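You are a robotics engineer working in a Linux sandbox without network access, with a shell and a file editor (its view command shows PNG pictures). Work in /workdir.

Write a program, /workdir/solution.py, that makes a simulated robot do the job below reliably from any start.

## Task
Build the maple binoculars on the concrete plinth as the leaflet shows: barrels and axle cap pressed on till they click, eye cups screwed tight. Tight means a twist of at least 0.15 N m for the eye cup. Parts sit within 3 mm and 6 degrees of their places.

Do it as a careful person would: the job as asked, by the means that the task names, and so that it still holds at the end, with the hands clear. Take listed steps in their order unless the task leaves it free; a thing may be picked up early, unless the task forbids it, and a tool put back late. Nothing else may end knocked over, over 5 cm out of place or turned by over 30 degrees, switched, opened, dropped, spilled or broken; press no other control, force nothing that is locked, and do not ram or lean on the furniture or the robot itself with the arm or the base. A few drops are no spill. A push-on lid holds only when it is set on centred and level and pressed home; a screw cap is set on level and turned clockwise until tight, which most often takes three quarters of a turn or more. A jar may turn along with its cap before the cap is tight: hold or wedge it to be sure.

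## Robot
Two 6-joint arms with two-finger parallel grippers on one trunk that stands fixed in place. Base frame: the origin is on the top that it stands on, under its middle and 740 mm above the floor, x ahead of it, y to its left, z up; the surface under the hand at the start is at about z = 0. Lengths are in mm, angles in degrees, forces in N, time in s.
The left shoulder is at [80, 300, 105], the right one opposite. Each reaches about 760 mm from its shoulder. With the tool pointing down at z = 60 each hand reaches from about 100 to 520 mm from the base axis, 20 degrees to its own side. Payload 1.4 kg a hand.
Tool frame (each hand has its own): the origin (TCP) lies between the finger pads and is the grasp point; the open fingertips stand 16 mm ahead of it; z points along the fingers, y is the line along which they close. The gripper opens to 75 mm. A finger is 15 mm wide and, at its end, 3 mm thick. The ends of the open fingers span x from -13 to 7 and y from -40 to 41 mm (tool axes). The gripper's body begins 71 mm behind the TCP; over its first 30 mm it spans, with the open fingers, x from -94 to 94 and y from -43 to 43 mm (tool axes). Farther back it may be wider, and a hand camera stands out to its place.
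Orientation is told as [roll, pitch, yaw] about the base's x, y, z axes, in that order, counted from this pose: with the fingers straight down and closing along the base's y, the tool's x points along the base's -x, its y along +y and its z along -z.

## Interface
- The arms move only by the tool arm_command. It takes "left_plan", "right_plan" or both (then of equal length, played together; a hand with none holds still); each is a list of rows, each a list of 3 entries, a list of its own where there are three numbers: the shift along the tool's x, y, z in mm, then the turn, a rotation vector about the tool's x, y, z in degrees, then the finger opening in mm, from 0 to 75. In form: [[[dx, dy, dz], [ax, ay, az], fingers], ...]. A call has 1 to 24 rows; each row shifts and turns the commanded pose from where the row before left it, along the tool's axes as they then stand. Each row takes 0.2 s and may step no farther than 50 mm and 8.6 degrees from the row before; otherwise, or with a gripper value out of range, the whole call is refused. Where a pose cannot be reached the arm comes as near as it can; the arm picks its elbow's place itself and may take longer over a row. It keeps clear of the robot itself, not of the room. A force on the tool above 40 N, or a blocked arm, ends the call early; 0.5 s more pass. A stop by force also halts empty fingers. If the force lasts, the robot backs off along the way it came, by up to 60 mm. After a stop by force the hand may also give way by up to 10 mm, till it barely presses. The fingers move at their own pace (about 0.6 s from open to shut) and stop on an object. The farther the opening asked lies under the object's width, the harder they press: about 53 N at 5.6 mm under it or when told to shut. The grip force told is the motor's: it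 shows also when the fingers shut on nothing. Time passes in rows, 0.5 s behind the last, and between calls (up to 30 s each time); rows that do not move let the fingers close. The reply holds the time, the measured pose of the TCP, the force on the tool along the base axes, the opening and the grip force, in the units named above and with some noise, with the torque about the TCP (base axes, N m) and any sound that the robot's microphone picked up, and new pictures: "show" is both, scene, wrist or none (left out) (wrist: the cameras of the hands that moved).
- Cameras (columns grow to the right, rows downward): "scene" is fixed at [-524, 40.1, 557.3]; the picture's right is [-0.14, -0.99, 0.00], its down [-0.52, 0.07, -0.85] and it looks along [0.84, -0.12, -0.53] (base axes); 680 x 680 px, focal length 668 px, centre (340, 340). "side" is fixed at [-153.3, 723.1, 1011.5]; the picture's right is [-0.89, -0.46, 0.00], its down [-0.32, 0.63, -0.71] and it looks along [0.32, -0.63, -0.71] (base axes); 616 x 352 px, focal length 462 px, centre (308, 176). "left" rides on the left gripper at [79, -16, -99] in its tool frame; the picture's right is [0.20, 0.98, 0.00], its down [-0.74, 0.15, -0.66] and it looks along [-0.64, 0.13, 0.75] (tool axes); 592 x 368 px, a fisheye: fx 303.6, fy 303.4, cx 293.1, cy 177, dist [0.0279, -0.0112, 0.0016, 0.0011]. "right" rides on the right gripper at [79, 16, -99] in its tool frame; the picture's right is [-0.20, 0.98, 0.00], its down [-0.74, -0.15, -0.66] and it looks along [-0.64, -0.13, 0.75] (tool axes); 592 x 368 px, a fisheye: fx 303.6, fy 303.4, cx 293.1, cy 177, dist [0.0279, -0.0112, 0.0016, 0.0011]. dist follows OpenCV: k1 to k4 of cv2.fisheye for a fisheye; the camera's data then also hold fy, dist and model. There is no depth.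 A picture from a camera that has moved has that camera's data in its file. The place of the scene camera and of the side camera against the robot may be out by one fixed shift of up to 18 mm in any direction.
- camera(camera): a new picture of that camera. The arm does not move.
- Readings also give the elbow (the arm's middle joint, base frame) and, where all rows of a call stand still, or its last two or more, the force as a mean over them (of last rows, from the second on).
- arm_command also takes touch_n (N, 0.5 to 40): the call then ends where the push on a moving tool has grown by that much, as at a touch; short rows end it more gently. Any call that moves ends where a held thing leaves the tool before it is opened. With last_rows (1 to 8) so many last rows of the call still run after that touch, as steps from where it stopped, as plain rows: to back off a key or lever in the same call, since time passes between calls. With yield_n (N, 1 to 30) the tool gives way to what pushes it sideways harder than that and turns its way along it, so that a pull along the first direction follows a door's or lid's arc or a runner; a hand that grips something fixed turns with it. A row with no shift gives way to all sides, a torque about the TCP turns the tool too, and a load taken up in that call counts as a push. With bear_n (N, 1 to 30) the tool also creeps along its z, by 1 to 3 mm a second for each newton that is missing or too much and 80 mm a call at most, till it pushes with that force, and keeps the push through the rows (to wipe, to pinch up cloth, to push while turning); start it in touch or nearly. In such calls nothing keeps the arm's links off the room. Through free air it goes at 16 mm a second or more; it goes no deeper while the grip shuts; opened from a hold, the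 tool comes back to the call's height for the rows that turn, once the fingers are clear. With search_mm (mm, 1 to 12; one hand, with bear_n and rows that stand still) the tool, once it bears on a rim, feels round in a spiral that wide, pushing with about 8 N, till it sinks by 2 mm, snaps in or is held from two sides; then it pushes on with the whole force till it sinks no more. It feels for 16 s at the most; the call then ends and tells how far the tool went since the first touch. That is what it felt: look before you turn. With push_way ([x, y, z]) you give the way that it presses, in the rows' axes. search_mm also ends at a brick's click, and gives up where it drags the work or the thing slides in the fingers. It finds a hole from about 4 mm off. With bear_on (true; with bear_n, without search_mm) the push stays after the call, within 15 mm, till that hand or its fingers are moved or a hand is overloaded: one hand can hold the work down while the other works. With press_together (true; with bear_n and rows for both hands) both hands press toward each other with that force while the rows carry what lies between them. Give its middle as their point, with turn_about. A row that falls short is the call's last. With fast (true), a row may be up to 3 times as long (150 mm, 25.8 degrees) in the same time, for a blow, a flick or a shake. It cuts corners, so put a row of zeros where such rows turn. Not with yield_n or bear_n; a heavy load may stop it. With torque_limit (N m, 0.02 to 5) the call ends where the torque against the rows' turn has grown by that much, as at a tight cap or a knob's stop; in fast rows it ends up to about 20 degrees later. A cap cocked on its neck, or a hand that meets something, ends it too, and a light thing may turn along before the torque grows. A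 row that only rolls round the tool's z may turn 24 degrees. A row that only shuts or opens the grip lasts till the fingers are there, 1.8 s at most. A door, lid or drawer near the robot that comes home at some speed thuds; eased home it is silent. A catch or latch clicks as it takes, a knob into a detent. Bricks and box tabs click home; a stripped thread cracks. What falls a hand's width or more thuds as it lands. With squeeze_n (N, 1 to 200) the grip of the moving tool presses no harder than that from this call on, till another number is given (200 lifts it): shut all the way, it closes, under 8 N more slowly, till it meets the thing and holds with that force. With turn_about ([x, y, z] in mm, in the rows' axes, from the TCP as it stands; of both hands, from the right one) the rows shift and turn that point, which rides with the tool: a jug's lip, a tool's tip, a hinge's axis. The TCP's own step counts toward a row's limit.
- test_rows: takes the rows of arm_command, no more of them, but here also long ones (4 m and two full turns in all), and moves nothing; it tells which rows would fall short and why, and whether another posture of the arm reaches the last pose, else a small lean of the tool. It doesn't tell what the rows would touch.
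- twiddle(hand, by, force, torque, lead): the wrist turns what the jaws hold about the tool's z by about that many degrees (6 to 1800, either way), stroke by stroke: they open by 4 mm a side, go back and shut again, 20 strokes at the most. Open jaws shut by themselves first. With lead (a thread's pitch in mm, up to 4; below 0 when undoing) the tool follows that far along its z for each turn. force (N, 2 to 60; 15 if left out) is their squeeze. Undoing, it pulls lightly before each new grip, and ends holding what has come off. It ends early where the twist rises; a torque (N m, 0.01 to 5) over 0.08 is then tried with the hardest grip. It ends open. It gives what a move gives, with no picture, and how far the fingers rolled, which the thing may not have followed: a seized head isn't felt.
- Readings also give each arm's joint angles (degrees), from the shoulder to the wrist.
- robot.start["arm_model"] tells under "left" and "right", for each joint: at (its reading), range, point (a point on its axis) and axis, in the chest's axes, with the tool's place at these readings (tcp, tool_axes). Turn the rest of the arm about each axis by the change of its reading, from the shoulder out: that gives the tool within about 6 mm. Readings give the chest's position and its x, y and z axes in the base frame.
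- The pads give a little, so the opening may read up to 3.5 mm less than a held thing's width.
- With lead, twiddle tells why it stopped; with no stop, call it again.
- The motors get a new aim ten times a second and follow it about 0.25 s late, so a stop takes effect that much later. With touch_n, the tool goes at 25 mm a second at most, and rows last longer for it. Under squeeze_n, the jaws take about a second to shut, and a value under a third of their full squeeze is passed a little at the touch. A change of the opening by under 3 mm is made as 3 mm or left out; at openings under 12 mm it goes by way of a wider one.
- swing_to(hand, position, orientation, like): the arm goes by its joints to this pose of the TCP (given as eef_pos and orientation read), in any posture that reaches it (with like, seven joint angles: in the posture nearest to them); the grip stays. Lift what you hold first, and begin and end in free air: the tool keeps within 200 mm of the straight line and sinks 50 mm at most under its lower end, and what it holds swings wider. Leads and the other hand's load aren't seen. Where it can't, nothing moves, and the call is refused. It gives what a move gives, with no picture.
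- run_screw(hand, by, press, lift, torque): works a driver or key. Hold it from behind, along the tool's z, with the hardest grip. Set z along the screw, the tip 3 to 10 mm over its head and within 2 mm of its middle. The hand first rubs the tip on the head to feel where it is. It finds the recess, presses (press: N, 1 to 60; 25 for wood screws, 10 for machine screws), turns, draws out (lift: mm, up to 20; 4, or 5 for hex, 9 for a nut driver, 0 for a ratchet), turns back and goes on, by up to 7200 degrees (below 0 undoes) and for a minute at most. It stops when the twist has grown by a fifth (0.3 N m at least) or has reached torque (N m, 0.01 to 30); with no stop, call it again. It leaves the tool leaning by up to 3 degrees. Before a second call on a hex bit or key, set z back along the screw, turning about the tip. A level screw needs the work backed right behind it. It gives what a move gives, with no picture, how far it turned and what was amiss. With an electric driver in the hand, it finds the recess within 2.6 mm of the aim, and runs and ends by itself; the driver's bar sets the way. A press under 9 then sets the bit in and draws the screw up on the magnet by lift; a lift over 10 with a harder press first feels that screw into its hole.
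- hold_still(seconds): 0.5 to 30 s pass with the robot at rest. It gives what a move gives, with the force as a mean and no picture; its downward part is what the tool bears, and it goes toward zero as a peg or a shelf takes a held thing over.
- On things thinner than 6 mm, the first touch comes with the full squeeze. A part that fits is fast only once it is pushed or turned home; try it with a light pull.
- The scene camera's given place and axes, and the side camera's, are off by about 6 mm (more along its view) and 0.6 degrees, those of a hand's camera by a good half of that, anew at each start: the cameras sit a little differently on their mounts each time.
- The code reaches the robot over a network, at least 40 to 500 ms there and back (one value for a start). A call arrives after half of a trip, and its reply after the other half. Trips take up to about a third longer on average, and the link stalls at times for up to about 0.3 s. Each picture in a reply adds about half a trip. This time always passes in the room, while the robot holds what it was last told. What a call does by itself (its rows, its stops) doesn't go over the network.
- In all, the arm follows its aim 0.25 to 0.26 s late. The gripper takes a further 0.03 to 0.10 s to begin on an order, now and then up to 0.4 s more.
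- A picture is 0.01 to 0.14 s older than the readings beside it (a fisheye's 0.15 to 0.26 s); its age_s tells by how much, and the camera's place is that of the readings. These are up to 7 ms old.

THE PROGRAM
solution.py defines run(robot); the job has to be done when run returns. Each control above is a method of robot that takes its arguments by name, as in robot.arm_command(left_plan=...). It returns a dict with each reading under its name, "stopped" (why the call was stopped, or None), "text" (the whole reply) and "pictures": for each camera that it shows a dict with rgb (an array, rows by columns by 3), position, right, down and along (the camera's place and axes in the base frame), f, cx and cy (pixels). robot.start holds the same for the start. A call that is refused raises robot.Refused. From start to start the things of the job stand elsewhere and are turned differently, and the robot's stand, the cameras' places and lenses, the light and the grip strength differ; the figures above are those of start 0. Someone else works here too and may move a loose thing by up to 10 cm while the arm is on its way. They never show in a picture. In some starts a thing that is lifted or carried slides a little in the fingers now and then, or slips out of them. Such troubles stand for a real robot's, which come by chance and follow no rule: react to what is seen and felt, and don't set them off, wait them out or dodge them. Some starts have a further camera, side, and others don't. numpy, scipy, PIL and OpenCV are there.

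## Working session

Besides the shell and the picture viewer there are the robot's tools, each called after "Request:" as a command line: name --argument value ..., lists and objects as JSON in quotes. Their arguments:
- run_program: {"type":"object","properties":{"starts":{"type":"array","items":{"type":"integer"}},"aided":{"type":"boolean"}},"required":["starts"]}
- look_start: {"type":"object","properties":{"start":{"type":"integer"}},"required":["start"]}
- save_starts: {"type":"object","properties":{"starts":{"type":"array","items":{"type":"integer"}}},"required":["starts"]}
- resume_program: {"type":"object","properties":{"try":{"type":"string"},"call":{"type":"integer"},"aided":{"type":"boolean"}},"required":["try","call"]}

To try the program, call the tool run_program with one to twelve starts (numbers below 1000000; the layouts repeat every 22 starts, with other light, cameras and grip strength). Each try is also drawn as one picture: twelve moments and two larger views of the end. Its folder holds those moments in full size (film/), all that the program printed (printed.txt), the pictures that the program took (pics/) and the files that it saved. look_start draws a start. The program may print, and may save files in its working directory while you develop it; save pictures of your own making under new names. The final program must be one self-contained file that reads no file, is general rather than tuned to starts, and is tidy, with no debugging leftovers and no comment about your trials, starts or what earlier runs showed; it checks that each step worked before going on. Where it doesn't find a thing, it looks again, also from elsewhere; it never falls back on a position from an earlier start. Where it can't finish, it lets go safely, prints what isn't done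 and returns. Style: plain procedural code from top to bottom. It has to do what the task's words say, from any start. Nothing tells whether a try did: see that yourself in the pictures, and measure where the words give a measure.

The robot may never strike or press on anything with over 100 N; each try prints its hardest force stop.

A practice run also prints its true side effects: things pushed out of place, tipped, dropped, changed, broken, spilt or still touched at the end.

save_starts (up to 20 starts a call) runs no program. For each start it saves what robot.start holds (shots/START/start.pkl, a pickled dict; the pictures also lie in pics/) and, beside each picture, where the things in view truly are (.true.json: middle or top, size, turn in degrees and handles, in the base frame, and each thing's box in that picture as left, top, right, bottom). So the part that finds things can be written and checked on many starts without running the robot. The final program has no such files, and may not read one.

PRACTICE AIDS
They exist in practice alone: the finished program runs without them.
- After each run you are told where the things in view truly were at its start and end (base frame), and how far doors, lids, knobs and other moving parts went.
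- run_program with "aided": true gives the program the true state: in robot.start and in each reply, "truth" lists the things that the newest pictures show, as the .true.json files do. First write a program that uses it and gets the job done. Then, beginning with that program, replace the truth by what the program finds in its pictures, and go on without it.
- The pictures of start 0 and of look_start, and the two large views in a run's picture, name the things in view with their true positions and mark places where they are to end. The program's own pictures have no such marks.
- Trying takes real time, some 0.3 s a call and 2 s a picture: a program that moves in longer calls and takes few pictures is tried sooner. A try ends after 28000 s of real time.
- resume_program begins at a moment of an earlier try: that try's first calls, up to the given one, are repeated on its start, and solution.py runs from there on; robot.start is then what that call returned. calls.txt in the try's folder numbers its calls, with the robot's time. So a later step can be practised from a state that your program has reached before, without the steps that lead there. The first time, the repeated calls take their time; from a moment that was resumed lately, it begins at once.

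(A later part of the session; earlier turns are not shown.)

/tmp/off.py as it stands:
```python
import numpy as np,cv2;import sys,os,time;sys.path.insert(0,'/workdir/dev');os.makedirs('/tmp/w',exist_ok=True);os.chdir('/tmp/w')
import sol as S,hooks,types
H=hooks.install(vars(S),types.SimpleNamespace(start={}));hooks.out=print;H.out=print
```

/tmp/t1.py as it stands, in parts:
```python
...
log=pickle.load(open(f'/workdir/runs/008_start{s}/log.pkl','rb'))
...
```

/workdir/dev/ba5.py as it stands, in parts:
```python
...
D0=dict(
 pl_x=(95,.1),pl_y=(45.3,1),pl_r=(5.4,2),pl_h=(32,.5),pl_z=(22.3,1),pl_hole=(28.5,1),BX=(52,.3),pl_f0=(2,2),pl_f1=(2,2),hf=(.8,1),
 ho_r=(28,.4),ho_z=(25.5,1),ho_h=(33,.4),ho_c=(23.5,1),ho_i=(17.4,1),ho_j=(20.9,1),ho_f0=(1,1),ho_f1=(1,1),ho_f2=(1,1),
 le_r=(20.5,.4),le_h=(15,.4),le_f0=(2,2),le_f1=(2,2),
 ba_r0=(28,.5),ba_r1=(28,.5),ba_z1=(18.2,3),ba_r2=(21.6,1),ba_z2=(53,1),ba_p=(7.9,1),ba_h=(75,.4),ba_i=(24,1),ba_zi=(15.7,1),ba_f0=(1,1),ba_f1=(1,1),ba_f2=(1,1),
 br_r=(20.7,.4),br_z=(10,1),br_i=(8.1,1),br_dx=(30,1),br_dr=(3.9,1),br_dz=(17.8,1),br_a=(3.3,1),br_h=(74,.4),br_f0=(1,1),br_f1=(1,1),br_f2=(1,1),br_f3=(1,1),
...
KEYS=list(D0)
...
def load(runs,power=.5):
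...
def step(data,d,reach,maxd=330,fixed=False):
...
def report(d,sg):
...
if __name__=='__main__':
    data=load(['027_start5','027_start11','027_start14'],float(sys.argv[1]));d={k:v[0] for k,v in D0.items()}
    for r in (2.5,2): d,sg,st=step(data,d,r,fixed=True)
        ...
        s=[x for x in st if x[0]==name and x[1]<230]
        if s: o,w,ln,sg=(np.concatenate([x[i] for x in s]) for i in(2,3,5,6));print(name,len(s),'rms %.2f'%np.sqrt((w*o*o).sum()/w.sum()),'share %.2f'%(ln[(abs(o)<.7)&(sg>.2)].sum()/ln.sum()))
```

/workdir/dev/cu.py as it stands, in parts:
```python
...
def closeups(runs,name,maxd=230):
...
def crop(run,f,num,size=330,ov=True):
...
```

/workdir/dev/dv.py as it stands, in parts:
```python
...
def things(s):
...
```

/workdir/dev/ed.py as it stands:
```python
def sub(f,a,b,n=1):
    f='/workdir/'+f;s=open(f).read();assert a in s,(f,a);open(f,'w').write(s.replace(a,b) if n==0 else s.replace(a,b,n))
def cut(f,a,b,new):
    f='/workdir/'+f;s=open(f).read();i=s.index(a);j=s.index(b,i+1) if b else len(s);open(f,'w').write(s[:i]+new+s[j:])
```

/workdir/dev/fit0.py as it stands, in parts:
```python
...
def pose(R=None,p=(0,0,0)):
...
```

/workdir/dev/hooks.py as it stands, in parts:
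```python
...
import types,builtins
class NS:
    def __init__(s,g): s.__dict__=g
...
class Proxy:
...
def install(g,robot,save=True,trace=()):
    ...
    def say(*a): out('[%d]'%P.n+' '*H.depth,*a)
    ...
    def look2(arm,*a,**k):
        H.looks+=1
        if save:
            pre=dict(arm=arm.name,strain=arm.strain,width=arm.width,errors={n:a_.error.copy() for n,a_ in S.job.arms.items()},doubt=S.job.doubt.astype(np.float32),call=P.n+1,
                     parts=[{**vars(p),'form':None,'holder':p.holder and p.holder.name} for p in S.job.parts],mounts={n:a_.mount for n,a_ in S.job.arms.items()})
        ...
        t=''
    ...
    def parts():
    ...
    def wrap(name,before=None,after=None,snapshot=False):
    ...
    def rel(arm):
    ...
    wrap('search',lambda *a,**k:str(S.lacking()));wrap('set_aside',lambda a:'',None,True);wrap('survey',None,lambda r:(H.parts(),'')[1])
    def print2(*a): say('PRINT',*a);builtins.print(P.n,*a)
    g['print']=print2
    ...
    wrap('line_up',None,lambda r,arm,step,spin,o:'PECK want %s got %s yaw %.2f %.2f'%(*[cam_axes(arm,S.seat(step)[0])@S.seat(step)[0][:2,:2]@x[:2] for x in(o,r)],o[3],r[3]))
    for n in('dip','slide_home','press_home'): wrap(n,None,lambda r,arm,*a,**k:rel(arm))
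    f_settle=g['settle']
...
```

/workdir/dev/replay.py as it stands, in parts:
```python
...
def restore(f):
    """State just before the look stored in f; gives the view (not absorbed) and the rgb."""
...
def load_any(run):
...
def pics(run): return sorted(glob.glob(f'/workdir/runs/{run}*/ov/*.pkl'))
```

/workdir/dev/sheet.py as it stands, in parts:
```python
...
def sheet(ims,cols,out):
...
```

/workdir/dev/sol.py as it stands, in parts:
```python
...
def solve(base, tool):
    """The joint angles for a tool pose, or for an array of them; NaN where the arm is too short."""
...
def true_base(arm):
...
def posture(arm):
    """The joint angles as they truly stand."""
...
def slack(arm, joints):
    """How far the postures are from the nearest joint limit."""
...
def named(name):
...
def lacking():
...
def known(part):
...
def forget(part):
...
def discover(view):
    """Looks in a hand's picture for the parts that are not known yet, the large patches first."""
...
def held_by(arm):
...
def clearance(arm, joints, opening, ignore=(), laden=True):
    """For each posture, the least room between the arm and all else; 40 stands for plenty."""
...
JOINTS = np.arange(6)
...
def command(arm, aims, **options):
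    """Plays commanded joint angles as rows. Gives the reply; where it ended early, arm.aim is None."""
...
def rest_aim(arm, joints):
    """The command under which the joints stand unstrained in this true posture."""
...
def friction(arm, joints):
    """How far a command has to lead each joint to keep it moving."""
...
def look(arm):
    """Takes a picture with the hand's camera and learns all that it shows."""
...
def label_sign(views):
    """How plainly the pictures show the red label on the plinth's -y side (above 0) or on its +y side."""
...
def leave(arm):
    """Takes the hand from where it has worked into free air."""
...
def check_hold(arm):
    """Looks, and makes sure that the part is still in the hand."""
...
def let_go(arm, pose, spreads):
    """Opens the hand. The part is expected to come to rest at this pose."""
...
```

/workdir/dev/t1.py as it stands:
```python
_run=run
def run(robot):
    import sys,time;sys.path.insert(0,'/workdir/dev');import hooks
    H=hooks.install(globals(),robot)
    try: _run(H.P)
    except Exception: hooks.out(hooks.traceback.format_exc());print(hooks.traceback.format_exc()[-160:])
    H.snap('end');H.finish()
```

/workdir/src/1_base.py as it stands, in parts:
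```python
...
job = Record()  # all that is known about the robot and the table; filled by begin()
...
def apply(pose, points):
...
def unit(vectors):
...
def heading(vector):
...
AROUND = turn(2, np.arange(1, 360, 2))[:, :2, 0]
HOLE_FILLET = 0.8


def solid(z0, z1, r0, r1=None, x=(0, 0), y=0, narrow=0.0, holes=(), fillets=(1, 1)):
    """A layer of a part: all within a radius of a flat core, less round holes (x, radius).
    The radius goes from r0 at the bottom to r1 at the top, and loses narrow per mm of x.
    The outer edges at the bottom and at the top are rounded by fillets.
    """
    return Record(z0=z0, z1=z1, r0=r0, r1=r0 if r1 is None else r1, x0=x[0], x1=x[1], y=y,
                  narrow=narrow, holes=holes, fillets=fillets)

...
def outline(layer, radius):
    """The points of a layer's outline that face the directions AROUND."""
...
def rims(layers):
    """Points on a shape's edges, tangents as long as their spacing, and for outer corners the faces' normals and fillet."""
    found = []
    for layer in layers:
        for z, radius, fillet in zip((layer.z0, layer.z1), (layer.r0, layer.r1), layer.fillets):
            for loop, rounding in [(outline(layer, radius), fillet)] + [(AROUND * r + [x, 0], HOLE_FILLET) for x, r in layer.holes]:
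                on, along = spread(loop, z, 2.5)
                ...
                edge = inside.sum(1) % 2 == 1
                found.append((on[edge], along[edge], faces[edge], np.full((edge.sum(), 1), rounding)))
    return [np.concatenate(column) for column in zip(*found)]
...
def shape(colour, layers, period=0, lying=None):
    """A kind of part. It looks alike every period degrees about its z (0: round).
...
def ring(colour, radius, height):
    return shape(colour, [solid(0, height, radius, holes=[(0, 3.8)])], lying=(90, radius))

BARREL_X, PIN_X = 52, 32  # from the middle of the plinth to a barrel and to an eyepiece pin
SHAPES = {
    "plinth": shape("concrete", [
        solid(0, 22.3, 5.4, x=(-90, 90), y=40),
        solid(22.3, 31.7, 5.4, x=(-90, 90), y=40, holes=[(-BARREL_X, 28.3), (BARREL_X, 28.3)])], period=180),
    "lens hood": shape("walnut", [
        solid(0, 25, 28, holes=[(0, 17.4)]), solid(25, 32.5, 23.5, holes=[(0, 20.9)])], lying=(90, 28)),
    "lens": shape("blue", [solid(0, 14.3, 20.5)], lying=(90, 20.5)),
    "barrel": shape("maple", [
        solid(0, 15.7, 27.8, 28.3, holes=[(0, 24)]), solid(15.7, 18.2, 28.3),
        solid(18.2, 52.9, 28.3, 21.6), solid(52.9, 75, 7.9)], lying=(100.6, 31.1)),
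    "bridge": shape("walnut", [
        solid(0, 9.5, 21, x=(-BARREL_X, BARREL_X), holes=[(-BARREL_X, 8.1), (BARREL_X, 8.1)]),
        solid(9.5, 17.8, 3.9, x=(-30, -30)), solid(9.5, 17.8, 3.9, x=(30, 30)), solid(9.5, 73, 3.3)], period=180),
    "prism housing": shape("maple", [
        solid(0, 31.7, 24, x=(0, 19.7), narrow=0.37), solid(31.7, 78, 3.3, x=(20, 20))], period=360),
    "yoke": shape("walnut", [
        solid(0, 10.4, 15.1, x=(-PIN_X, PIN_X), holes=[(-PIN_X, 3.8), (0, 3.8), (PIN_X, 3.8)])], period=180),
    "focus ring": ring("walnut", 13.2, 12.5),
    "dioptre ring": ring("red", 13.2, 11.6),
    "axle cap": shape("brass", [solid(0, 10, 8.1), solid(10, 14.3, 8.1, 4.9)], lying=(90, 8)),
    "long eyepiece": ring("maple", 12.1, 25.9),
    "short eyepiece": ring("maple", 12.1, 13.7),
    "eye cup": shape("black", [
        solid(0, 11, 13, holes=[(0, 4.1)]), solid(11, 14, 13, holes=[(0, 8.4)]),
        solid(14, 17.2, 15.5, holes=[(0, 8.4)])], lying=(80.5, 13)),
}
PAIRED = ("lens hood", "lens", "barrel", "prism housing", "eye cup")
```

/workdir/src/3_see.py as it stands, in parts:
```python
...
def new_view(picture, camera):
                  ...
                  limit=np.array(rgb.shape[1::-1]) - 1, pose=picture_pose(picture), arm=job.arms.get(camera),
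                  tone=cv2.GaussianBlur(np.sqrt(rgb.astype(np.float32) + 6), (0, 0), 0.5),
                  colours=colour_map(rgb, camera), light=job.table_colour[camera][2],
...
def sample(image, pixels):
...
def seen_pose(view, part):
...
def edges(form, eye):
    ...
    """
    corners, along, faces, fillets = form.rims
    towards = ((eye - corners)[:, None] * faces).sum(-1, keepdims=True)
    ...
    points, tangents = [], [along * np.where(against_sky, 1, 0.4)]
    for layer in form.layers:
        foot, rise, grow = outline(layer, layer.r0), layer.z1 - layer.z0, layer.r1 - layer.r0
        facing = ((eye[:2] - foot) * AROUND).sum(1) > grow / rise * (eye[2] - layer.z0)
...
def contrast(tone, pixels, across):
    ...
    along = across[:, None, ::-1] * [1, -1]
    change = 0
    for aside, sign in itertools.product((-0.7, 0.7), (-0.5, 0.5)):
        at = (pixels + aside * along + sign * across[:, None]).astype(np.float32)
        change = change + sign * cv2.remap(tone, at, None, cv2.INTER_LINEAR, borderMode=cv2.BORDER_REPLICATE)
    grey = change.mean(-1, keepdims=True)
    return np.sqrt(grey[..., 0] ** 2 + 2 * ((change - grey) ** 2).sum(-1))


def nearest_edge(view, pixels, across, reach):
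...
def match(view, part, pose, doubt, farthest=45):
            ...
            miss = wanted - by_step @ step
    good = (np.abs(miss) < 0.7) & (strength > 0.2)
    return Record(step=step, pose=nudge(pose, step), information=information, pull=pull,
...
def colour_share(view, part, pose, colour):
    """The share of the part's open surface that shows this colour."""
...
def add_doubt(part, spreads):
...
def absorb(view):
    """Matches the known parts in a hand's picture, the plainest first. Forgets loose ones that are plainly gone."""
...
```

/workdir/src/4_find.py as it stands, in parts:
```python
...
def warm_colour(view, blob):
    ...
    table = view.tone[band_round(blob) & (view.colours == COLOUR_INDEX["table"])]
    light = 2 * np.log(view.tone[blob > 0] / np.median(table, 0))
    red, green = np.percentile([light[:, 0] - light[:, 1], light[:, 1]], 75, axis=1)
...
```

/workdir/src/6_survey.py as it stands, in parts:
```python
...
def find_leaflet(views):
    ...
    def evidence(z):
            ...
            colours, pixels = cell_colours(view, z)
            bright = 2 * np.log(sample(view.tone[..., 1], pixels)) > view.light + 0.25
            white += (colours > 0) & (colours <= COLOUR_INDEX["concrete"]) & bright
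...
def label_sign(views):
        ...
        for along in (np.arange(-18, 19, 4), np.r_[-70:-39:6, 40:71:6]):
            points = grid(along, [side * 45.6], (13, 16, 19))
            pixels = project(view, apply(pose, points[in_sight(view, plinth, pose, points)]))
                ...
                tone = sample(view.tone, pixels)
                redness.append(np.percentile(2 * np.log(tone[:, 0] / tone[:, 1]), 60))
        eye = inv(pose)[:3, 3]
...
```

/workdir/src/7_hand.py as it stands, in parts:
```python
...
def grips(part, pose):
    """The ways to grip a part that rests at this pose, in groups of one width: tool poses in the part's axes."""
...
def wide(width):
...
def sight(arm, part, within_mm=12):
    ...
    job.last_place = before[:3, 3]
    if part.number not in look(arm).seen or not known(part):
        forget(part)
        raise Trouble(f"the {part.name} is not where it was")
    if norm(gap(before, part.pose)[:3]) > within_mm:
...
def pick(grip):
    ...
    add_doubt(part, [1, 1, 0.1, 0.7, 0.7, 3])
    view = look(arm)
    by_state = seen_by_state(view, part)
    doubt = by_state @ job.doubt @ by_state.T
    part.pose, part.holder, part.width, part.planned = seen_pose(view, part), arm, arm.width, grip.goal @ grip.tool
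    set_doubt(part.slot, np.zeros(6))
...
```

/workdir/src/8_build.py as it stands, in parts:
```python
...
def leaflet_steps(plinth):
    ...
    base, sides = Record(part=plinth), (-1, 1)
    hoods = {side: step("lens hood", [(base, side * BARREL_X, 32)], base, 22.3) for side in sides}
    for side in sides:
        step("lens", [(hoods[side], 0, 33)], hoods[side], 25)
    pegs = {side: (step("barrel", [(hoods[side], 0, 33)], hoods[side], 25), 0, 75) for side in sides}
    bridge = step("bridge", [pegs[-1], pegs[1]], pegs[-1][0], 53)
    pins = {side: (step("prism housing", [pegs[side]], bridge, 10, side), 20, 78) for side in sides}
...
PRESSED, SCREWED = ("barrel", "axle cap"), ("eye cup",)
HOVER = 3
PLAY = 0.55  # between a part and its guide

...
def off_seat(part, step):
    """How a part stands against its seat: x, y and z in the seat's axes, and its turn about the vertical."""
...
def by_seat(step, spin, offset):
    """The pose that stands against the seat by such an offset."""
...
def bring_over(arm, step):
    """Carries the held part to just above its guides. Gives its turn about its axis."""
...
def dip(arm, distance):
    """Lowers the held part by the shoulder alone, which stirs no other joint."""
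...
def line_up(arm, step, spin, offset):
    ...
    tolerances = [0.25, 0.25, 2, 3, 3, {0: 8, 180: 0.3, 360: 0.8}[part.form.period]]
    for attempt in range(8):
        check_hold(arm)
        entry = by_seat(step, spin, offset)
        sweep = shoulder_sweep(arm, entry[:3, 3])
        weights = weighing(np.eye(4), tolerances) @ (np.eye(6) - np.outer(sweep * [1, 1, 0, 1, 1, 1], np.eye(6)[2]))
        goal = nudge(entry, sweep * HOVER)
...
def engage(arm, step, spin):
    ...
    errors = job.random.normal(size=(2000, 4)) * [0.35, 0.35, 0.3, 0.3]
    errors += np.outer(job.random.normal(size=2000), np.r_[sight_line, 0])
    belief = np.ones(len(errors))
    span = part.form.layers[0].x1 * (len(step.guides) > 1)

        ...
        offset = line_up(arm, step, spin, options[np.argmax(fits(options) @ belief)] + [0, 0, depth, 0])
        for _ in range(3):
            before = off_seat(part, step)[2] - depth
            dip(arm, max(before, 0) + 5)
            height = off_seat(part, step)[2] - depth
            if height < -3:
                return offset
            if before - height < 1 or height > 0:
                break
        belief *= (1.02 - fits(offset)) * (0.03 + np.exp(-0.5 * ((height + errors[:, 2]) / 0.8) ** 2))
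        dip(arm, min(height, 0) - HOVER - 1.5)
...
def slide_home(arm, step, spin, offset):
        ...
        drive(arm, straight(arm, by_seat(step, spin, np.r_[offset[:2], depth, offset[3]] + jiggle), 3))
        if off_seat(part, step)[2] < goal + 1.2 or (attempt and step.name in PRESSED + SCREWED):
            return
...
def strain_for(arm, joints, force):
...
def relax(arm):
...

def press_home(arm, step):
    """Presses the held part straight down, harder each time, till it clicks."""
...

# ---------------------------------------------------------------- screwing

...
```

```bash
cd /workdir; cat > /tmp/ba6.py <<'EOF'
import sys
mode=sys.argv[1];sys.argv=['x'];__name__='m'
exec(open('/workdir/dev/ba5.py').read())
D0['al']=(.8,1);KEYS.append('al')
old_layers=layers;old_edges=S.edges
def layers(name,d):
    L=old_layers(name,d)
    for l in L: l.al=d['al']
    return L
def edges(form,eye):
    P,C,T=old_edges(form,eye);corners,along,faces,fil=form.rims;al=form.layers[0].al
    tw=((eye-corners)[:,None]*faces).sum(-1);sky=tw.prod(1,keepdims=True)<0
    if mode=='chamfer':
        sh=np.where(sky,np.abs(tw)>np.abs(tw[:,::-1]),[1-al,al]);rim=corners-fil*(sh[...,None]*faces).sum(1)
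    else:
        sh=np.where(sky,np.abs(tw[:,::-1]),[al,1-al]);rim=corners+fil*(S.unit((sh[...,None]*faces).sum(1))-faces.sum(1))
    P[:len(rim)]=rim;return P,C,T
S.edges=edges
for f in S.SHAPES.values():
    for l in f.layers: l.al=.8
data=load(['027_start5','027_start11','027_start14'],1);d={k:v[0] for k,v in D0.items()}
for r in (2.5,2): d,sg,st=step(data,d,r,fixed=True)
for r in (2.5,2,2,1.5,1.5,1.5,1.5,1.5,1.5,1.5,1.5): d,sg,st=step(data,d,r,230)
report(d,sg);pickle.dump(d,open('/workdir/dev/dims_%s.pkl'%mode,'wb'))
for name in S.SHAPES:
    s=[x for x in st if x[0]==name and x[1]<230]
    if s: o,w,ln,sg=(np.concatenate([x[i] for x in s]) for i in(2,3,5,6));print(name,len(s),'rms %.2f'%np.sqrt((w*o*o).sum()/w.sum()),'share %.2f'%(ln[(abs(o)<.7)&(sg>.2)].sum()/ln.sum()),end='; ')
EOF
export OMP_NUM_THREADS=1; python3 /tmp/ba6.py chamfer > /tmp/a1 2>/tmp/e1 & python3 /tmp/ba6.py fillet > /tmp/a2 2>/tmp/e2; wait; tail -n 16 /tmp/a1 /tmp/a2; tail -n 3 /tmp/e1
```

```text
==> /tmp/a1 <==
reach 1.5 rms 0.266 W 51320 bias/contrast -0.014

 pl_x 95.02 pl_y 44.97 pl_r 4.23(0.2) pl_h 32.13 pl_z 22.11 pl_hole 28.51 BX 52.00 pl_f0 0.11 pl_f1 0.38 hf 0.45
 ho_r 27.89 ho_z 25.59 ho_h 32.79 ho_c 23.36 ho_i 17.96 ho_j 21.21 ho_f0 0.43 ho_f1 0.41 ho_f2 0.11
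 le_r 20.46 le_h 15.05 le_f0 0.94 le_f1 1.33
 ba_r0 27.84 ba_r1 28.10 ba_z1 19.37(0.2) ba_r2 21.83 ba_z2 51.92 ba_p 7.96 ba_h 74.80 ba_i 24.67 ba_zi 15.21 ba_f0 0.20 ba_f1 0.75 ba_f2 1.23
 br_r 20.72 br_z 9.89 br_i 8.62 br_dx 30.04 br_dr 3.85 br_dz 19.15(0.2) br_a 3.76 br_h 74.09 br_f0 0.42 br_f1 0.49 br_f2 1.32(0.2) br_f3 1.19(0.2)
 hs_r 23.76 hs_x 20.10 hs_n 0.37 hs_z 31.61 hs_px 19.97 hs_p 3.74 hs_h 78.24(0.2) hs_f0 0.06 hs_f1 0.35 hs_f2 1.72(0.2)
 yo_r 14.78 yo_h 10.94 PX 31.98 yo_i 4.59 yo_f0 0.37 yo_f1 0.59
 fo_r 13.13 fo_h 12.80
 di_r 13.09 di_h 11.83
 ri_i 4.43 ri_f0 0.29 ri_f1 0.17
 ey_r 11.93 ey_l 25.94 ey_s 13.82 ey_f0 0.31 ey_f1 0.54
 ca_r 7.72 ca_z 10.36(0.6) ca_t 4.79 ca_h 14.14(0.4) ca_f0 0.26(0.2) ca_f1 0.32(0.4)
 cu_r 13.18 cu_z 9.84 cu_n 7.43(0.2) cu_z2 17.07(0.2) cu_R 15.44 cu_h 17.70 cu_i 4.32 cu_j 9.00 cu_f0 0.41 cu_f1 0.52 al 1.13
plinth 29 rms 0.21 share 0.88; lens hood 57 rms 0.30 share 0.77; lens 44 rms 0.21 share 0.97; barrel 55 rms 0.29 share 0.82; bridge 30 rms 0.25 share 0.92; prism housing 22 rms 0.28 share 0.87; yoke 25 rms 0.23 share 0.95; focus ring 15 rms 0.28 share 0.90; dioptre ring 29 rms 0.24 share 0.95; axle cap 6 rms 0.26 share 0.92; long eyepiece 31 rms 0.27 share 0.90; short eyepiece 4 rms 0.22 share 0.95; eye cup 51 rms 0.29 share 0.78; 
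==> /tmp/a2 <==
reach 1.5 rms 0.266 W 51106 bias/contrast -0.014

 pl_x 95.06 pl_y 45.00 pl_r 4.27(0.2) pl_h 32.15 pl_z 22.14 pl_hole 28.49 BX 52.02 pl_f0 0.26(0.2) pl_f1 0.60 hf 0.69
 ho_r 27.92 ho_z 25.62 ho_h 32.79 ho_c 23.38 ho_i 17.95 ho_j 21.19 ho_f0 0.69 ho_f1 0.62 ho_f2 0.15
 le_r 20.53 le_h 15.00 le_f0 1.54 le_f1 1.92(0.2)
 ba_r0 27.88 ba_r1 28.08 ba_z1 19.61(0.2) ba_r2 21.81 ba_z2 51.92 ba_p 7.97 ba_h 74.82 ba_i 24.64 ba_zi 15.20 ba_f0 0.47 ba_f1 0.88 ba_f2 1.79(0.2)
 br_r 20.75 br_z 9.91 br_i 8.61 br_dx 30.06 br_dr 3.89 br_dz 19.12(0.2) br_a 3.76 br_h 74.14 br_f0 0.71 br_f1 0.74 br_f2 1.92(0.3) br_f3 1.70(0.2)
 hs_r 23.78 hs_x 20.12 hs_n 0.37 hs_z 31.67 hs_px 19.98 hs_p 3.75 hs_h 78.42(0.2) hs_f0 0.09(0.2) hs_f1 0.64 hs_f2 2.70(0.3)
 yo_r 14.81 yo_h 10.96 PX 31.99 yo_i 4.57 yo_f0 0.63 yo_f1 0.91
 fo_r 13.14 fo_h 12.81
 di_r 13.09 di_h 11.88
 ri_i 4.41 ri_f0 0.49 ri_f1 0.24
 ey_r 11.96 ey_l 25.97 ey_s 13.82 ey_f0 0.48 ey_f1 0.83
 ca_r 7.74 ca_z 10.27(0.6) ca_t 4.82(0.2) ca_h 14.22(0.4) ca_f0 0.50(0.4) ca_f1 0.37(0.4)
 cu_r 13.21 cu_z 9.80 cu_n 6.91(0.3) cu_z2 17.16(0.2) cu_R 15.47 cu_h 17.75 cu_i 4.33 cu_j 8.99 cu_f0 0.74 cu_f1 0.81 al 0.86
plinth 29 rms 0.22 share 0.88; lens hood 56 rms 0.30 share 0.77; lens 45 rms 0.22 share 0.96; barrel 55 rms 0.30 share 0.81; bridge 29 rms 0.25 share 0.92; prism housing 23 rms 0.29 share 0.86; yoke 25 rms 0.23 share 0.96; focus ring 15 rms 0.28 share 0.92; dioptre ring 31 rms 0.24 share 0.95; axle cap 5 rms 0.26 share 0.90; long eyepiece 32 rms 0.27 share 0.91; short eyepiece 4 rms 0.21 share 0.95; eye cup 51 rms 0.28 share 0.79;   along = np.r_[AROUND[i] * grow, rise] / count
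/workdir/dev/sol.py:543: RuntimeWarning: invalid value encountered in divide
  along = np.r_[AROUND[i] * grow, rise] / count
```

```bash
cd /workdir; cat > /tmp/c1.py <<'EOF'
__name__='m'
exec(open('/workdir/dev/cu.py').read())
c=closeups(['027_start5','027_start11','027_start14'],'eye cup',260);rows=[]
for e in c:
    load_any(e[2]);v,rgb=restore(e[3]);p=[q for q in S.job.parts if q.number==e[4]][0];eye=S.inv(S.seen_pose(v,p))[:3,3]
    if e[1]>60: rows.append((S.unit(eye)[2]+e[0]/600-.1*('start11' in e[2]),e))
rows.sort(key=lambda r:r[0]);ims=[]
for _,e in rows[:8]:
    im=crop(*e[2:],ov=False)[0];ims.append((255*(im/255.)**.6).astype(np.uint8))
sheet(ims,4,'/workdir/v/a.png')
EOF
python3 /tmp/c1.py
```

```text
(no output)
```

View /workdir/v/a.png

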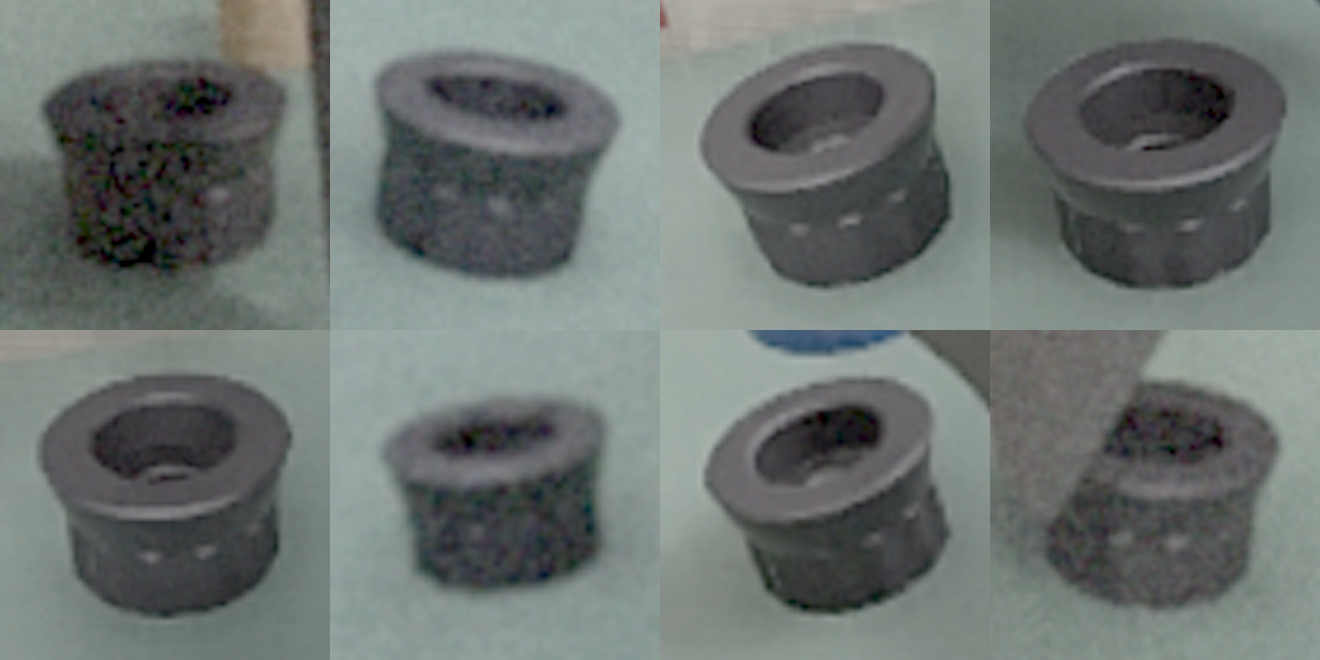

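```bash
cd /workdir; python3 - <<'EOF'
import sys;sys.path.insert(0,'dev')
from ed import *
f='src/1_base.py'
sub(f,'holes=(), fillets=(1, 1)):','holes=(), chamfers=(CHAMFER, CHAMFER)):')
sub(f,'    The outer edges at the bottom and at the top are rounded by fillets.\n','    The outer edges at the bottom and at the top lose the chamfers.\n')
sub(f,'fillets=fillets)','chamfers=chamfers)')
sub(f,'HOLE_FILLET = 0.8','CHAMFER = 0.4')
sub(f,"the faces' normals and fillet.","the faces' normals and chamfer.")
sub(f,'''        for z, radius, fillet in zip((layer.z0, layer.z1), (layer.r0, layer.r1), layer.fillets):
            for loop, rounding in [(outline(layer, radius), fillet)] + [(AROUND * r + [x, 0], HOLE_FILLET) for x, r in layer.holes]:''','''        for z, radius, outer in zip((layer.z0, layer.z1), (layer.r0, layer.r1), layer.chamfers):
            for loop, chamfer in [(outline(layer, radius), outer)] + [(AROUND * r + [x, 0], CHAMFER) for x, r in layer.holes]:''')
sub(f,'np.full((edge.sum(), 1), rounding)','np.full((edge.sum(), 1), chamfer)')
sub(f,'holes=[(0, 3.8)])], lying=(90, radius))','holes=[(0, 4.4)])], lying=(90, radius))')
cut(f,'SHAPES = {','PAIRED =','''SHAPES = {
    "plinth": shape("concrete", [
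        solid(0, 22, 4.2, x=(-90.8, 90.8), y=40.8, chamfers=(0.1, 0)),
        solid(22, 32, 4.2, x=(-90.8, 90.8), y=40.8, holes=[(-BARREL_X, 28.5), (BARREL_X, 28.5)])], period=180),
    "lens hood": shape("walnut", [
        solid(0, 25.7, 27.9, holes=[(0, 18)]), solid(25.7, 32.9, 23.4, holes=[(0, 21.2)], chamfers=(0, 0.2))], lying=(90, 28)),
    "lens": shape("blue", [solid(0, 15, 20.5, chamfers=(1, 1.3))], lying=(90, 20.5)),
    "barrel": shape("maple", [
        solid(0, 15.2, 27.9, 28, holes=[(0, 24.6)], chamfers=(0.2, 0)), solid(15.2, 19.4, 28, 28.1),
        solid(19.4, 52, 28.1, 21.8, chamfers=(0, 0.7)), solid(52, 75, 8, chamfers=(0, 1.3))], lying=(100.6, 31.1)),
    "bridge": shape("walnut", [
        solid(0, 10, 20.7, x=(-BARREL_X, BARREL_X), holes=[(-BARREL_X, 8.6), (BARREL_X, 8.6)], chamfers=(0.4, 0.6)),
        solid(10, 19, 3.9, x=(-30, -30), chamfers=(0, 1.2)), solid(10, 19, 3.9, x=(30, 30), chamfers=(0, 1.2)),
        solid(10, 74, 3.75, chamfers=(0, 1.2))], period=180),
    "prism housing": shape("maple", [
        solid(0, 31.8, 23.8, x=(0, 20), narrow=0.37, chamfers=(0.1, 0.5)),
        solid(31.8, 78, 3.75, x=(20, 20), chamfers=(0, 1.5))], period=360),
    "yoke": shape("walnut", [
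        solid(0, 11, 14.8, x=(-PIN_X, PIN_X), holes=[(-PIN_X, 4.6), (0, 4.6), (PIN_X, 4.6)], chamfers=(0.4, 0.6))], period=180),
    "focus ring": ring("walnut", 13.1, 13),
    "dioptre ring": ring("red", 13.1, 12),
    "axle cap": shape("brass", [solid(0, 10.3, 7.8), solid(10.3, 14.3, 7.8, 4.8)], lying=(90, 8)),
    "long eyepiece": ring("maple", 11.95, 25.9),
    "short eyepiece": ring("maple", 11.95, 13.8),
    "eye cup": shape("black", [
        solid(0, 10, 13.2, holes=[(0, 4.35)]), solid(10, 17.8, 12.8, 15.6, holes=[(0, 9)])], lying=(82, 13)),
}
''')
f='src/3_see.py'
cut(f,'    corners, along, faces, fillets = form.rims','    for layer in form.layers:\n        foot','''    corners, along, faces, chamfers = form.rims
    to_side, to_flat = ((eye - corners) * faces[:, 0]).sum(1)[:, None], ((eye - corners) * faces[:, 1]).sum(1)[:, None]
    outer = to_side * to_flat < 0
    rim = corners - chamfers * np.where(outer & (np.abs(to_side) > np.abs(to_flat)), faces[:, 0], faces[:, 1])
    points, tangents = [], [along * np.where(outer, 1, 0.4)]
''')
sub(f,'tone=cv2.GaussianBlur(np.sqrt(rgb.astype(np.float32) + 6), (0, 0), 0.5)','tone=cv2.GaussianBlur(rgb.astype(np.float32) + 6, (0, 0), 0.5)')
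sub(f,'''    change = 0
    for aside, sign in itertools.product((-0.7, 0.7), (-0.5, 0.5)):
        at = (pixels + aside * along + sign * across[:, None]).astype(np.float32)
        change = change + sign * cv2.remap(tone, at, None, cv2.INTER_LINEAR, borderMode=cv2.BORDER_REPLICATE)
    grey = change.mean(-1, keepdims=True)
    return np.sqrt(grey[..., 0] ** 2 + 2 * ((change - grey) ** 2).sum(-1))
''','''    change = 0
    for aside, sign in itertools.product((-0.7, 0.7), (-0.5, 0.5)):
        at = (pixels + aside * along + sign * across[:, None]).astype(np.float32)
        light = cv2.remap(tone, at, None, cv2.INTER_LINEAR, borderMode=cv2.BORDER_REPLICATE)
        change = change + sign * light
    grey = change.mean(-1, keepdims=True)
    return np.sqrt((grey[..., 0] ** 2 + 2 * ((change - grey) ** 2).sum(-1)) / (4 * light.mean((1, 2))[:, None]))
''')
sub('src/4_find.py','light = 2 * np.log(view.tone[blob > 0]','light = np.log(view.tone[blob > 0]')
sub('src/6_survey.py','2 * np.log(sample(view.tone[..., 1], pixels))','np.log(sample(view.tone[..., 1], pixels))')
sub('src/6_survey.py','np.percentile(2 * np.log(tone[:, 0] / tone[:, 1]), 60)','np.percentile(np.log(tone[:, 0] / tone[:, 1]), 60)')
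sub('src/6_survey.py','[side * 45.6]','[side * 45.4]')
f='src/8_build.py'
sub(f,'base, 22.3)','base, 22)');sub(f,'hoods[side], 25)','hoods[side], 25.7)',0);sub(f,'pegs[-1][0], 53)','pegs[-1][0], 52)')
EOF
grep -n "tone" src/*.py; ./build.py dev/t1.py; cat dev/t_survey.py; ls dev/*.py; grep -l "survey" /tmp/*.py | head
```

```text
src/3_see.py:39:                  tone=cv2.GaussianBlur(rgb.astype(np.float32) + 6, (0, 0), 0.5),
src/3_see.py:224:def contrast(tone, pixels, across):
src/3_see.py:230:        light = cv2.remap(tone, at, None, cv2.INTER_LINEAR, borderMode=cv2.BORDER_REPLICATE)
src/3_see.py:239:    strength = contrast(view.tone, pixels[:, None] + across[:, None] * offsets[:, None], across)
src/3_see.py:253:    strength = contrast(view.tone, pixels[some, None] + shifts, across[some])
src/4_find.py:80:    table = view.tone[band_round(blob) & (view.colours == COLOUR_INDEX["table"])]
src/4_find.py:81:    light = np.log(view.tone[blob > 0] / np.median(table, 0))
src/6_survey.py:44:            bright = np.log(sample(view.tone[..., 1], pixels)) > view.light + 0.25
src/6_survey.py:86:                tone = sample(view.tone, pixels)
src/6_survey.py:87:                redness.append(np.percentile(np.log(tone[:, 0] / tone[:, 1]), 60))
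2226 lines
def run(robot):
    import sys,time;sys.path.insert(0,'/workdir/dev');import hooks
    H=hooks.install(globals(),robot);t=time.time()
    begin(H.P)
    try: survey()
    finally:
        H.snap('survey');H.parts()
        for a in job.arms.values(): print(a.name,a.error.reshape(6,6)[[0,1,2,3,5]].ravel(),'\n',a.lag)
        print('leaflet',job.leaflet[1].pose[:2,3],heading(job.leaflet[1].pose[:,0]),'looks',H.looks,'real',time.time()-t,'cpu',time.process_time())
dev/ba.py
dev/ba2.py
dev/ba3.py
dev/ba4.py
dev/ba5.py
dev/cu.py
dev/dv.py
dev/ed.py
dev/em.py
dev/em2.py
dev/em3.py
dev/fit0.py
dev/gr.py
dev/gr2.py
dev/gr3.py
dev/hooks.py
dev/jt.py
dev/k.py
dev/lagdata.py
dev/ov.py
dev/plot.py
dev/replay.py
dev/sheet.py
dev/sol.py
dev/t1.py
dev/t2.py
dev/t3.py
dev/t_collect.py
dev/t_survey.py
dev/zm.py
dev/zoom.py
/tmp/b.py
/tmp/e.py
/tmp/feas.py
```

```bash
cd /workdir; python3 - <<'EOF'
import sys;sys.path.insert(0,'dev')
from ed import *
f='src/3_see.py'
sub(f,'good = (np.abs(miss) < 0.7) & (strength > 0.2)','good = (np.abs(miss) < np.maximum(0.7, 0.4 * norm(by_step[:, :3], axis=1))) & (strength > 0.2)')
f='src/7_hand.py'
sub(f,'''    if part.number not in look(arm).seen or not known(part):
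        forget(part)
''','''    view = look(arm)
    if not known(part) or part.number not in view.seen and colour_share(view, part, seen_pose(view, part), "table") > 0.15:
        forget(part)
''')
EOF
./build.py dev/t1.py; grep -n "PRINT" runs/025_start*/log.txt | head -30; ls runs/025_start5/st; cat > /tmp/c2.py <<'EOF'
exec(open('/workdir/dev/replay.py').read())
load_any('025_start5');H.parts()
p=S.named('axle cap')[0]
for arm in S.job.arms.values():
  for g in S.grips(p,p.pose):
    T=p.pose@g.tools;q=S.solve(S.true_base(arm),T);ok=S.slack(arm,q)>2
    print(arm.name,ok.sum())
    if ok.any():
        c=S.clearance(arm,q[ok],S.wide(g.width),[p],False);print(np.sort(c)[::-1][:20]);i=np.argsort(-c)[:5];print(q[ok][i],g.tilts[ok][i])
print(S.job.leaflet[1].pose[:2,3],S.heading(S.job.leaflet[1].pose[:,0]),S.job.walls)
EOF
python3 /tmp/c2.py
```

```text
2227 lines
runs/025_start1/log.txt:111:[143] PRINT Trying again: the lens is not where it was.
runs/025_start1/log.txt:118:[150] PRINT Trying again: the lens is not where it was.
runs/025_start1/log.txt:139:[186] PRINT Trying again: the lens is not where it was.
runs/025_start1/log.txt:418:[519] PRINT Trying again: the barrel does not go on.
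runs/025_start1/log.txt:586:[712] PRINT Trying again: the barrel does not go on.
runs/025_start1/log.txt:813:[1000] PRINT Trying again: the barrel does not go on.
runs/025_start1/log.txt:1020:[1250] PRINT Trying again: the barrel does not go on.
runs/025_start1/log.txt:1201:[1464] PRINT Trying again: the barrel does not go on.
runs/025_start1/log.txt:1431:[1758] PRINT Trying again: the barrel does not go on.
runs/025_start1/log.txt:1666:[2057] PRINT Trying again: the barrel does not go on.
runs/025_start1/log.txt:1667:[2057] PRINT Stopping: too many tries have failed.
runs/025_start3/log.txt:252:[315] PRINT Trying again: the lens hood does not go on.
runs/025_start3/log.txt:325:[407] PRINT Trying again: the lens is not where it was.
runs/025_start3/log.txt:333:[416] PRINT Trying again: the lens is not where it was.
runs/025_start3/log.txt:349:[441] PRINT Trying again: the lens is not where it was.
runs/025_start3/log.txt:376:[492] PRINT Trying again: not found: lens.
runs/025_start3/log.txt:401:[535] PRINT Trying again: the lens is not where it was.
runs/025_start3/log.txt:428:[586] PRINT Trying again: not found: lens.
runs/025_start3/log.txt:435:[593] PRINT Trying again: the lens is not where it was.
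runs/025_start3/log.txt:436:[593] PRINT Stopping: too many tries have failed.
runs/025_start5/log.txt:66:[89] PRINT Trying again: the axle cap is out of reach.
runs/025_start5/log.txt:68:[90] PRINT Trying again: the axle cap is out of reach.
runs/025_start5/log.txt:70:[91] PRINT Trying again: the axle cap is out of reach.
runs/025_start5/log.txt:72:[92] PRINT Trying again: the axle cap is out of reach.
runs/025_start5/log.txt:74:[93] PRINT Trying again: the axle cap is out of reach.
runs/025_start5/log.txt:76:[94] PRINT Trying again: the axle cap is out of reach.
runs/025_start5/log.txt:78:[95] PRINT Trying again: the axle cap is out of reach.
runs/025_start5/log.txt:79:[95] PRINT Stopping: too many tries have failed.
runs/025_start9/log.txt:62:[77] PRINT Trying again: the lens hood is not where it was.
runs/025_start9/log.txt:204:[239] PRINT Trying again: the lens is not where it was.
0048_move_nearer.pkl
0048_pick.pkl
0070_move_nearer.pkl
0070_pick.pkl
0089_move_nearer.pkl
0090_move_nearer.pkl
0091_move_nearer.pkl
0092_move_nearer.pkl
0093_move_nearer.pkl
0094_move_nearer.pkl
0095_end.pkl
0095_move_nearer.pkl
    17 axle cap [ 736.86 -435.03   -0.02] slant 0.0 yaw 0 
    1 barrel [ 290.23 -492.11   -0.11] slant 0.0 yaw 31 
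    2 barrel [ 373.23 -372.3    -0.06] slant 0.1 yaw 30 
    10 bridge [440.68 -44.81  -0.17] slant 0.2 yaw 129 
    14 dioptre ring [ 503.8  -323.15    0.05] slant 0.1 yaw -0 
    13 eye cup [ 119.93 -130.08    0.08] slant 0.0 yaw -0 
    15 eye cup [ 561.48 -359.     -0.03] slant 0.0 yaw 0 
    7 focus ring [ 240.72 -301.7     0.12] slant 0.0 yaw -0 
    3 lens [220.49  34.63   0.2 ] slant 0.1 yaw 0 
    9 lens [ 490.44 -425.26    0.08] slant 0.4 yaw 0 
    4 lens hood [316.53 197.09  -0.16] slant 0.1 yaw -0 
    5 lens hood [ 394.46 -542.85   -0.11] slant 0.1 yaw -0 
    8 long eyepiece [316.29  46.27   0.01] slant 0.1 yaw -0 
    0 plinth [ 354.   -173.04    0.13] slant 0.2 yaw -120 
    11 prism housing [126.92  90.34   0.02] slant 0.0 yaw -109 
    12 prism housing [ 576.37 -225.14   -0.08] slant 0.1 yaw -42 
    16 short eyepiece [ 621.81 -403.1     0.07] slant 0.1 yaw 0 
    6 yoke [ 457.79 -223.53   -0.04] slant 0.1 yaw 55 
right 0
left 0
[524. -56.] 46.0 [[   0.73    0.68  607.06]
 [   0.7     0.72  571.86]
 [   0.83   -0.55 1131.63]
 [   0.     -1.    910.  ]
 [   0.62   -0.78 1074.49]
 [   1.      0.   1114.  ]
 [   0.89    0.45  856.45]
 [   0.      1.    558.  ]
 [   0.65    0.76  579.27]
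 [   0.71   -0.71 1062.38]
 [   0.71   -0.7  1061.46]]
```

```bash
cd /workdir; cat /tmp/feas.py | head -40; python3 - <<'EOF'
import sys;sys.path.insert(0,'dev')
from dv import *
for s in range(22):
    th=things(s);r=[(min(np.hypot(t['centre'][0]-60,t['centre'][1]-y) for y in(300,-300)),t['name'],t) for t in th]
    print(s,len(th),[(n,round(d)) for d,n,t in sorted(r,key=lambda e:-e[0]) if d>640 and 'leaf' not in n])
print(sorted(t['name'] for t in things(5)))
EOF
```

```text
exec(open('/tmp/off.py').read())
import numpy as np;from dv import things
H.load('021_start3/st/0040_survey');job=S.job;job.planned=[];job.leaflet=[];job.walls=np.array([[1.,0,2000]])
z4=float(sys.argv[1]);names=sys.argv[2].split(',')
for a in job.arms.values(): a.error=S.ERROR_MEAN.copy();a.error[S.ZERO.start+3]=z4
pl=S.named('plinth')[0];allp=list(job.parts);job.parts[:]=[pl]
for s in range(22):
    t=[t for t in things(s) if 'plinth' in t['name']][0];pl.pose=S.shift(*t['centre'][:2])@S.turn(2,t['yaw']);job.steps=S.leaflet_steps(pl)
    line='%2d '%s+' '.join('r%3.0f a%3.0f'%(S.norm((pl.pose-a.base)[:2,3]),abs(S.wrap(t['yaw']-S.heading((pl.pose-a.base)[:2,3]),180))) for a in job.arms.values())+' |'
    for st in job.steps:
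        if st.name.split()[0] not in names: continue
        part=[p for p in allp if p.name==st.name][0]
        job.planned=[S.fixture(S.SHAPES[o.name],S.seat(o)[0]) for o in job.steps[:st.number]]
        place,depth=S.seat(st);line+=' '+st.name[:4]
        for a in job.arms.values():
            ways=[S.Record(arm=a,tools=g.tools,cost=g.cost,width=g.width) for g in S.grips(part,np.eye(4))]
            g=S.best_grip(part,ways,place@S.spins(part.form),depth+float(sys.argv[3]))
            line+=' %4.1f/%3.0f'%(g.cost,-np.arcsin(g.tool[2,0])/S.DEG) if g else '   --    '
    print(line)
0 16 [('prism housing', 659), ('maple barrel', 648)]
1 16 []
2 16 [('short eyepiece', 697), ('objective lens', 674)]
3 16 [('prism housing', 665)]
4 16 [('eyepiece yoke', 720), ('objective lens', 700)]
5 16 []
6 16 [('prism housing', 699)]
7 16 []
8 16 []
9 16 []
10 16 []
11 16 []
12 16 [('lens hood', 679)]
13 16 []
14 16 []
15 16 []
16 16 []
17 16 []
18 16 []
19 16 [('dioptre ring', 650)]
20 16 [('eyepiece yoke', 659)]
21 16 []
['axle bridge', 'concrete plinth', 'dioptre ring', 'eye cup', 'eyepiece yoke', 'focus ring', 'lens hood', 'lens hood', 'long eyepiece', 'maple barrel', 'maple barrel', 'objective lens', 'objective lens', 'prism housing', 'prism housing', 'short eyepiece']
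```

```bash
cd /workdir; python3 - <<'EOF'
import sys;sys.path.insert(0,'dev')
from ed import *
f='src/8_build.py'
cut(f,'def press_home(arm, step):','# ---------------------------------------------------------------- screwing','''def press_home(arm):
    """Presses the held part straight down, harder and harder. Tells whether it has clicked."""
    joints = posture(arm)
    rest = rest_aim(arm, joints) + friction(arm, joints) * (JOINTS == 1)
    for low, high in ((0, 10), (10, 17), (17, 23), (23, 29), (29, 35)):
        reply = command(arm, [rest + strain_for(arm, joints, force) for force in np.linspace(low, high, 5)[1:]])
        if reply.get("heard") or arm.aim is None:
            break
    relax(arm)
    return any(sound in str(reply.get("heard")) for sound in ("snap", "click"))


def put_on(arm, step):
    part = held_by(arm)
    spin = bring_over(arm, step)
    offset = engage(arm, step, spin)
    if step.name not in PRESSED + SCREWED:
        slide_home(arm, step, spin, offset)
    let_go(arm, by_seat(step, np.eye(4), [0, 0, 0, 0]), [0.7, 0.7, 1, 0.7, 0.7, 1.5])
    part.built, step.part = True, part
    leave(arm)
    look(arm)


''')
sub(f,'''        for _ in range(3):
            before = off_seat(part, step)[2] - depth
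            dip(arm, max(before, 0) + 5)
            height = off_seat(part, step)[2] - depth
            if height < -3:
                return offset
            if before - height < 1 or height > 0:
                break
''','''        for _ in range(3):
            before = off_seat(part, step)[2] - depth
            dip(arm, max(before, 0) + 5)
            height = off_seat(part, step)[2] - depth
            if height < -3 or before - height < 1 or height > 0:
                break
        if press_home(arm) if step.name in PRESSED else height < -3:
            return offset
''')
sub(f,'''        if off_seat(part, step)[2] < goal + 1.2 or (attempt and step.name in PRESSED + SCREWED):''','''        if off_seat(part, step)[2] < goal + 1.2:''')
sub(f,'''    errors += np.outer(job.random.normal(size=2000), np.r_[sight_line, 0])
''','''    errors += np.outer(job.random.normal(size=2000), np.r_[sight_line, 0])
    errors[::4] *= 2.5
''')
sub(f,'''    for attempt in range(8):
        check_hold(arm)
        entry''','''    for attempt in range(8):
        for guide, _, _ in step.guides:
            add_doubt(guide.part, SWAY)
        check_hold(arm)
        entry''')
sub(f,'PLAY = 0.55','SWAY = [0.3, 0.3, 0.02, 0.05, 0.05, 0.1]  # how a guide may move from one picture to the next\nPLAY = 0.65')
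f='dev/hooks.py'
sub(f,"    def print2(*a): say('PRINT',*a);builtins.print(P.n,*a)","""    H.budget=3;H.max_calls=1800
    def print2(*a):
        say('PRINT',*a);builtins.print(P.n,*a)
        if 'Trying again' in str(a[0]):
            H.budget-=1
            if H.budget==0: raise Budget('dev budget')""")
sub(f,"class NS:","class Budget(Exception): pass\nclass NS:")
sub(f,"        H.looks+=1\n","        H.looks+=1\n        if P.n>H.max_calls: raise Budget('dev calls')\n")
sub(f,"for n in('dip','slide_home','press_home'): wrap(n,None,lambda r,arm,*a,**k:rel(arm))","for n in('dip','slide_home','press_home'): wrap(n,None,lambda r,arm,*a,**k:rel(arm)+' %s'%(r or ''))")
sub('dev/t1.py',"    except Exception: hooks","    except hooks.Budget as e: print(e)\n    except Exception: hooks")
EOF
./build.py dev/t1.py; cat > /tmp/c3.py <<'EOF'
exec(open('/workdir/dev/replay.py').read())
# replay the survey's mapping offline with the new models
for run in ('027_start5','027_start11','027_start14','025_start9','025_start3','025_start1'):
    load_any(run);views=[]
    for f in pics(run)[:18]:
        if int(f[-8:-4])>40: break
        views.append(restore(f)[0])
    S.job.surveyed=False
    for p in list(S.job.parts): S.forget(p)
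    S.job.doubt*=2
    for v in views+views: S.absorb(v);S.discover(v)
    th=things(int(run.split('start')[1]));bad=[]
    for p in S.job.parts:
        c=S.apply(p.pose,p.form.middle);t=min(th,key=lambda t:S.norm(c[:2]-t['centre'][:2]));e=S.norm(c[:2]-t['centre'][:2])
        if e>6 or t['name'].split()[-1]!=p.name.split()[-1]: bad.append((p.name,t['name'],round(e)))
    print(run,len(views),len(S.job.parts),S.lacking(),bad,'label %.1f'%S.label_sign(views))
EOF
python3 /tmp/c3.py 2>&1 | grep -v label_sign
```

```text
2228 lines
Traceback (most recent call last):
  File "/tmp/c3.py", line 11, in <module>
    for v in views+views: S.absorb(v);S.discover(v)
                                      ~~~~~~~~~~^^^
  File "/workdir/dev/sol.py", line 943, in discover
    identify(view, patch.blob, patch.colour, blind)
    ~~~~~~~~^^^^^^^^^^^^^^^^^^^^^^^^^^^^^^^^^^^^^^^
  File "/workdir/dev/sol.py", line 900, in identify
    for guess in guesses(view, blob, name, blind) if guess[0] > 0.6]
                 ~~~~~~~^^^^^^^^^^^^^^^^^^^^^^^^^
  File "/workdir/dev/sol.py", line 856, in guesses
    middle = apply(rest, np.vstack(form.body)).mean(0)
                         ~~~~~~~~~^^^^^^^^^^^
ValueError: need at least one array to concatenate
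```

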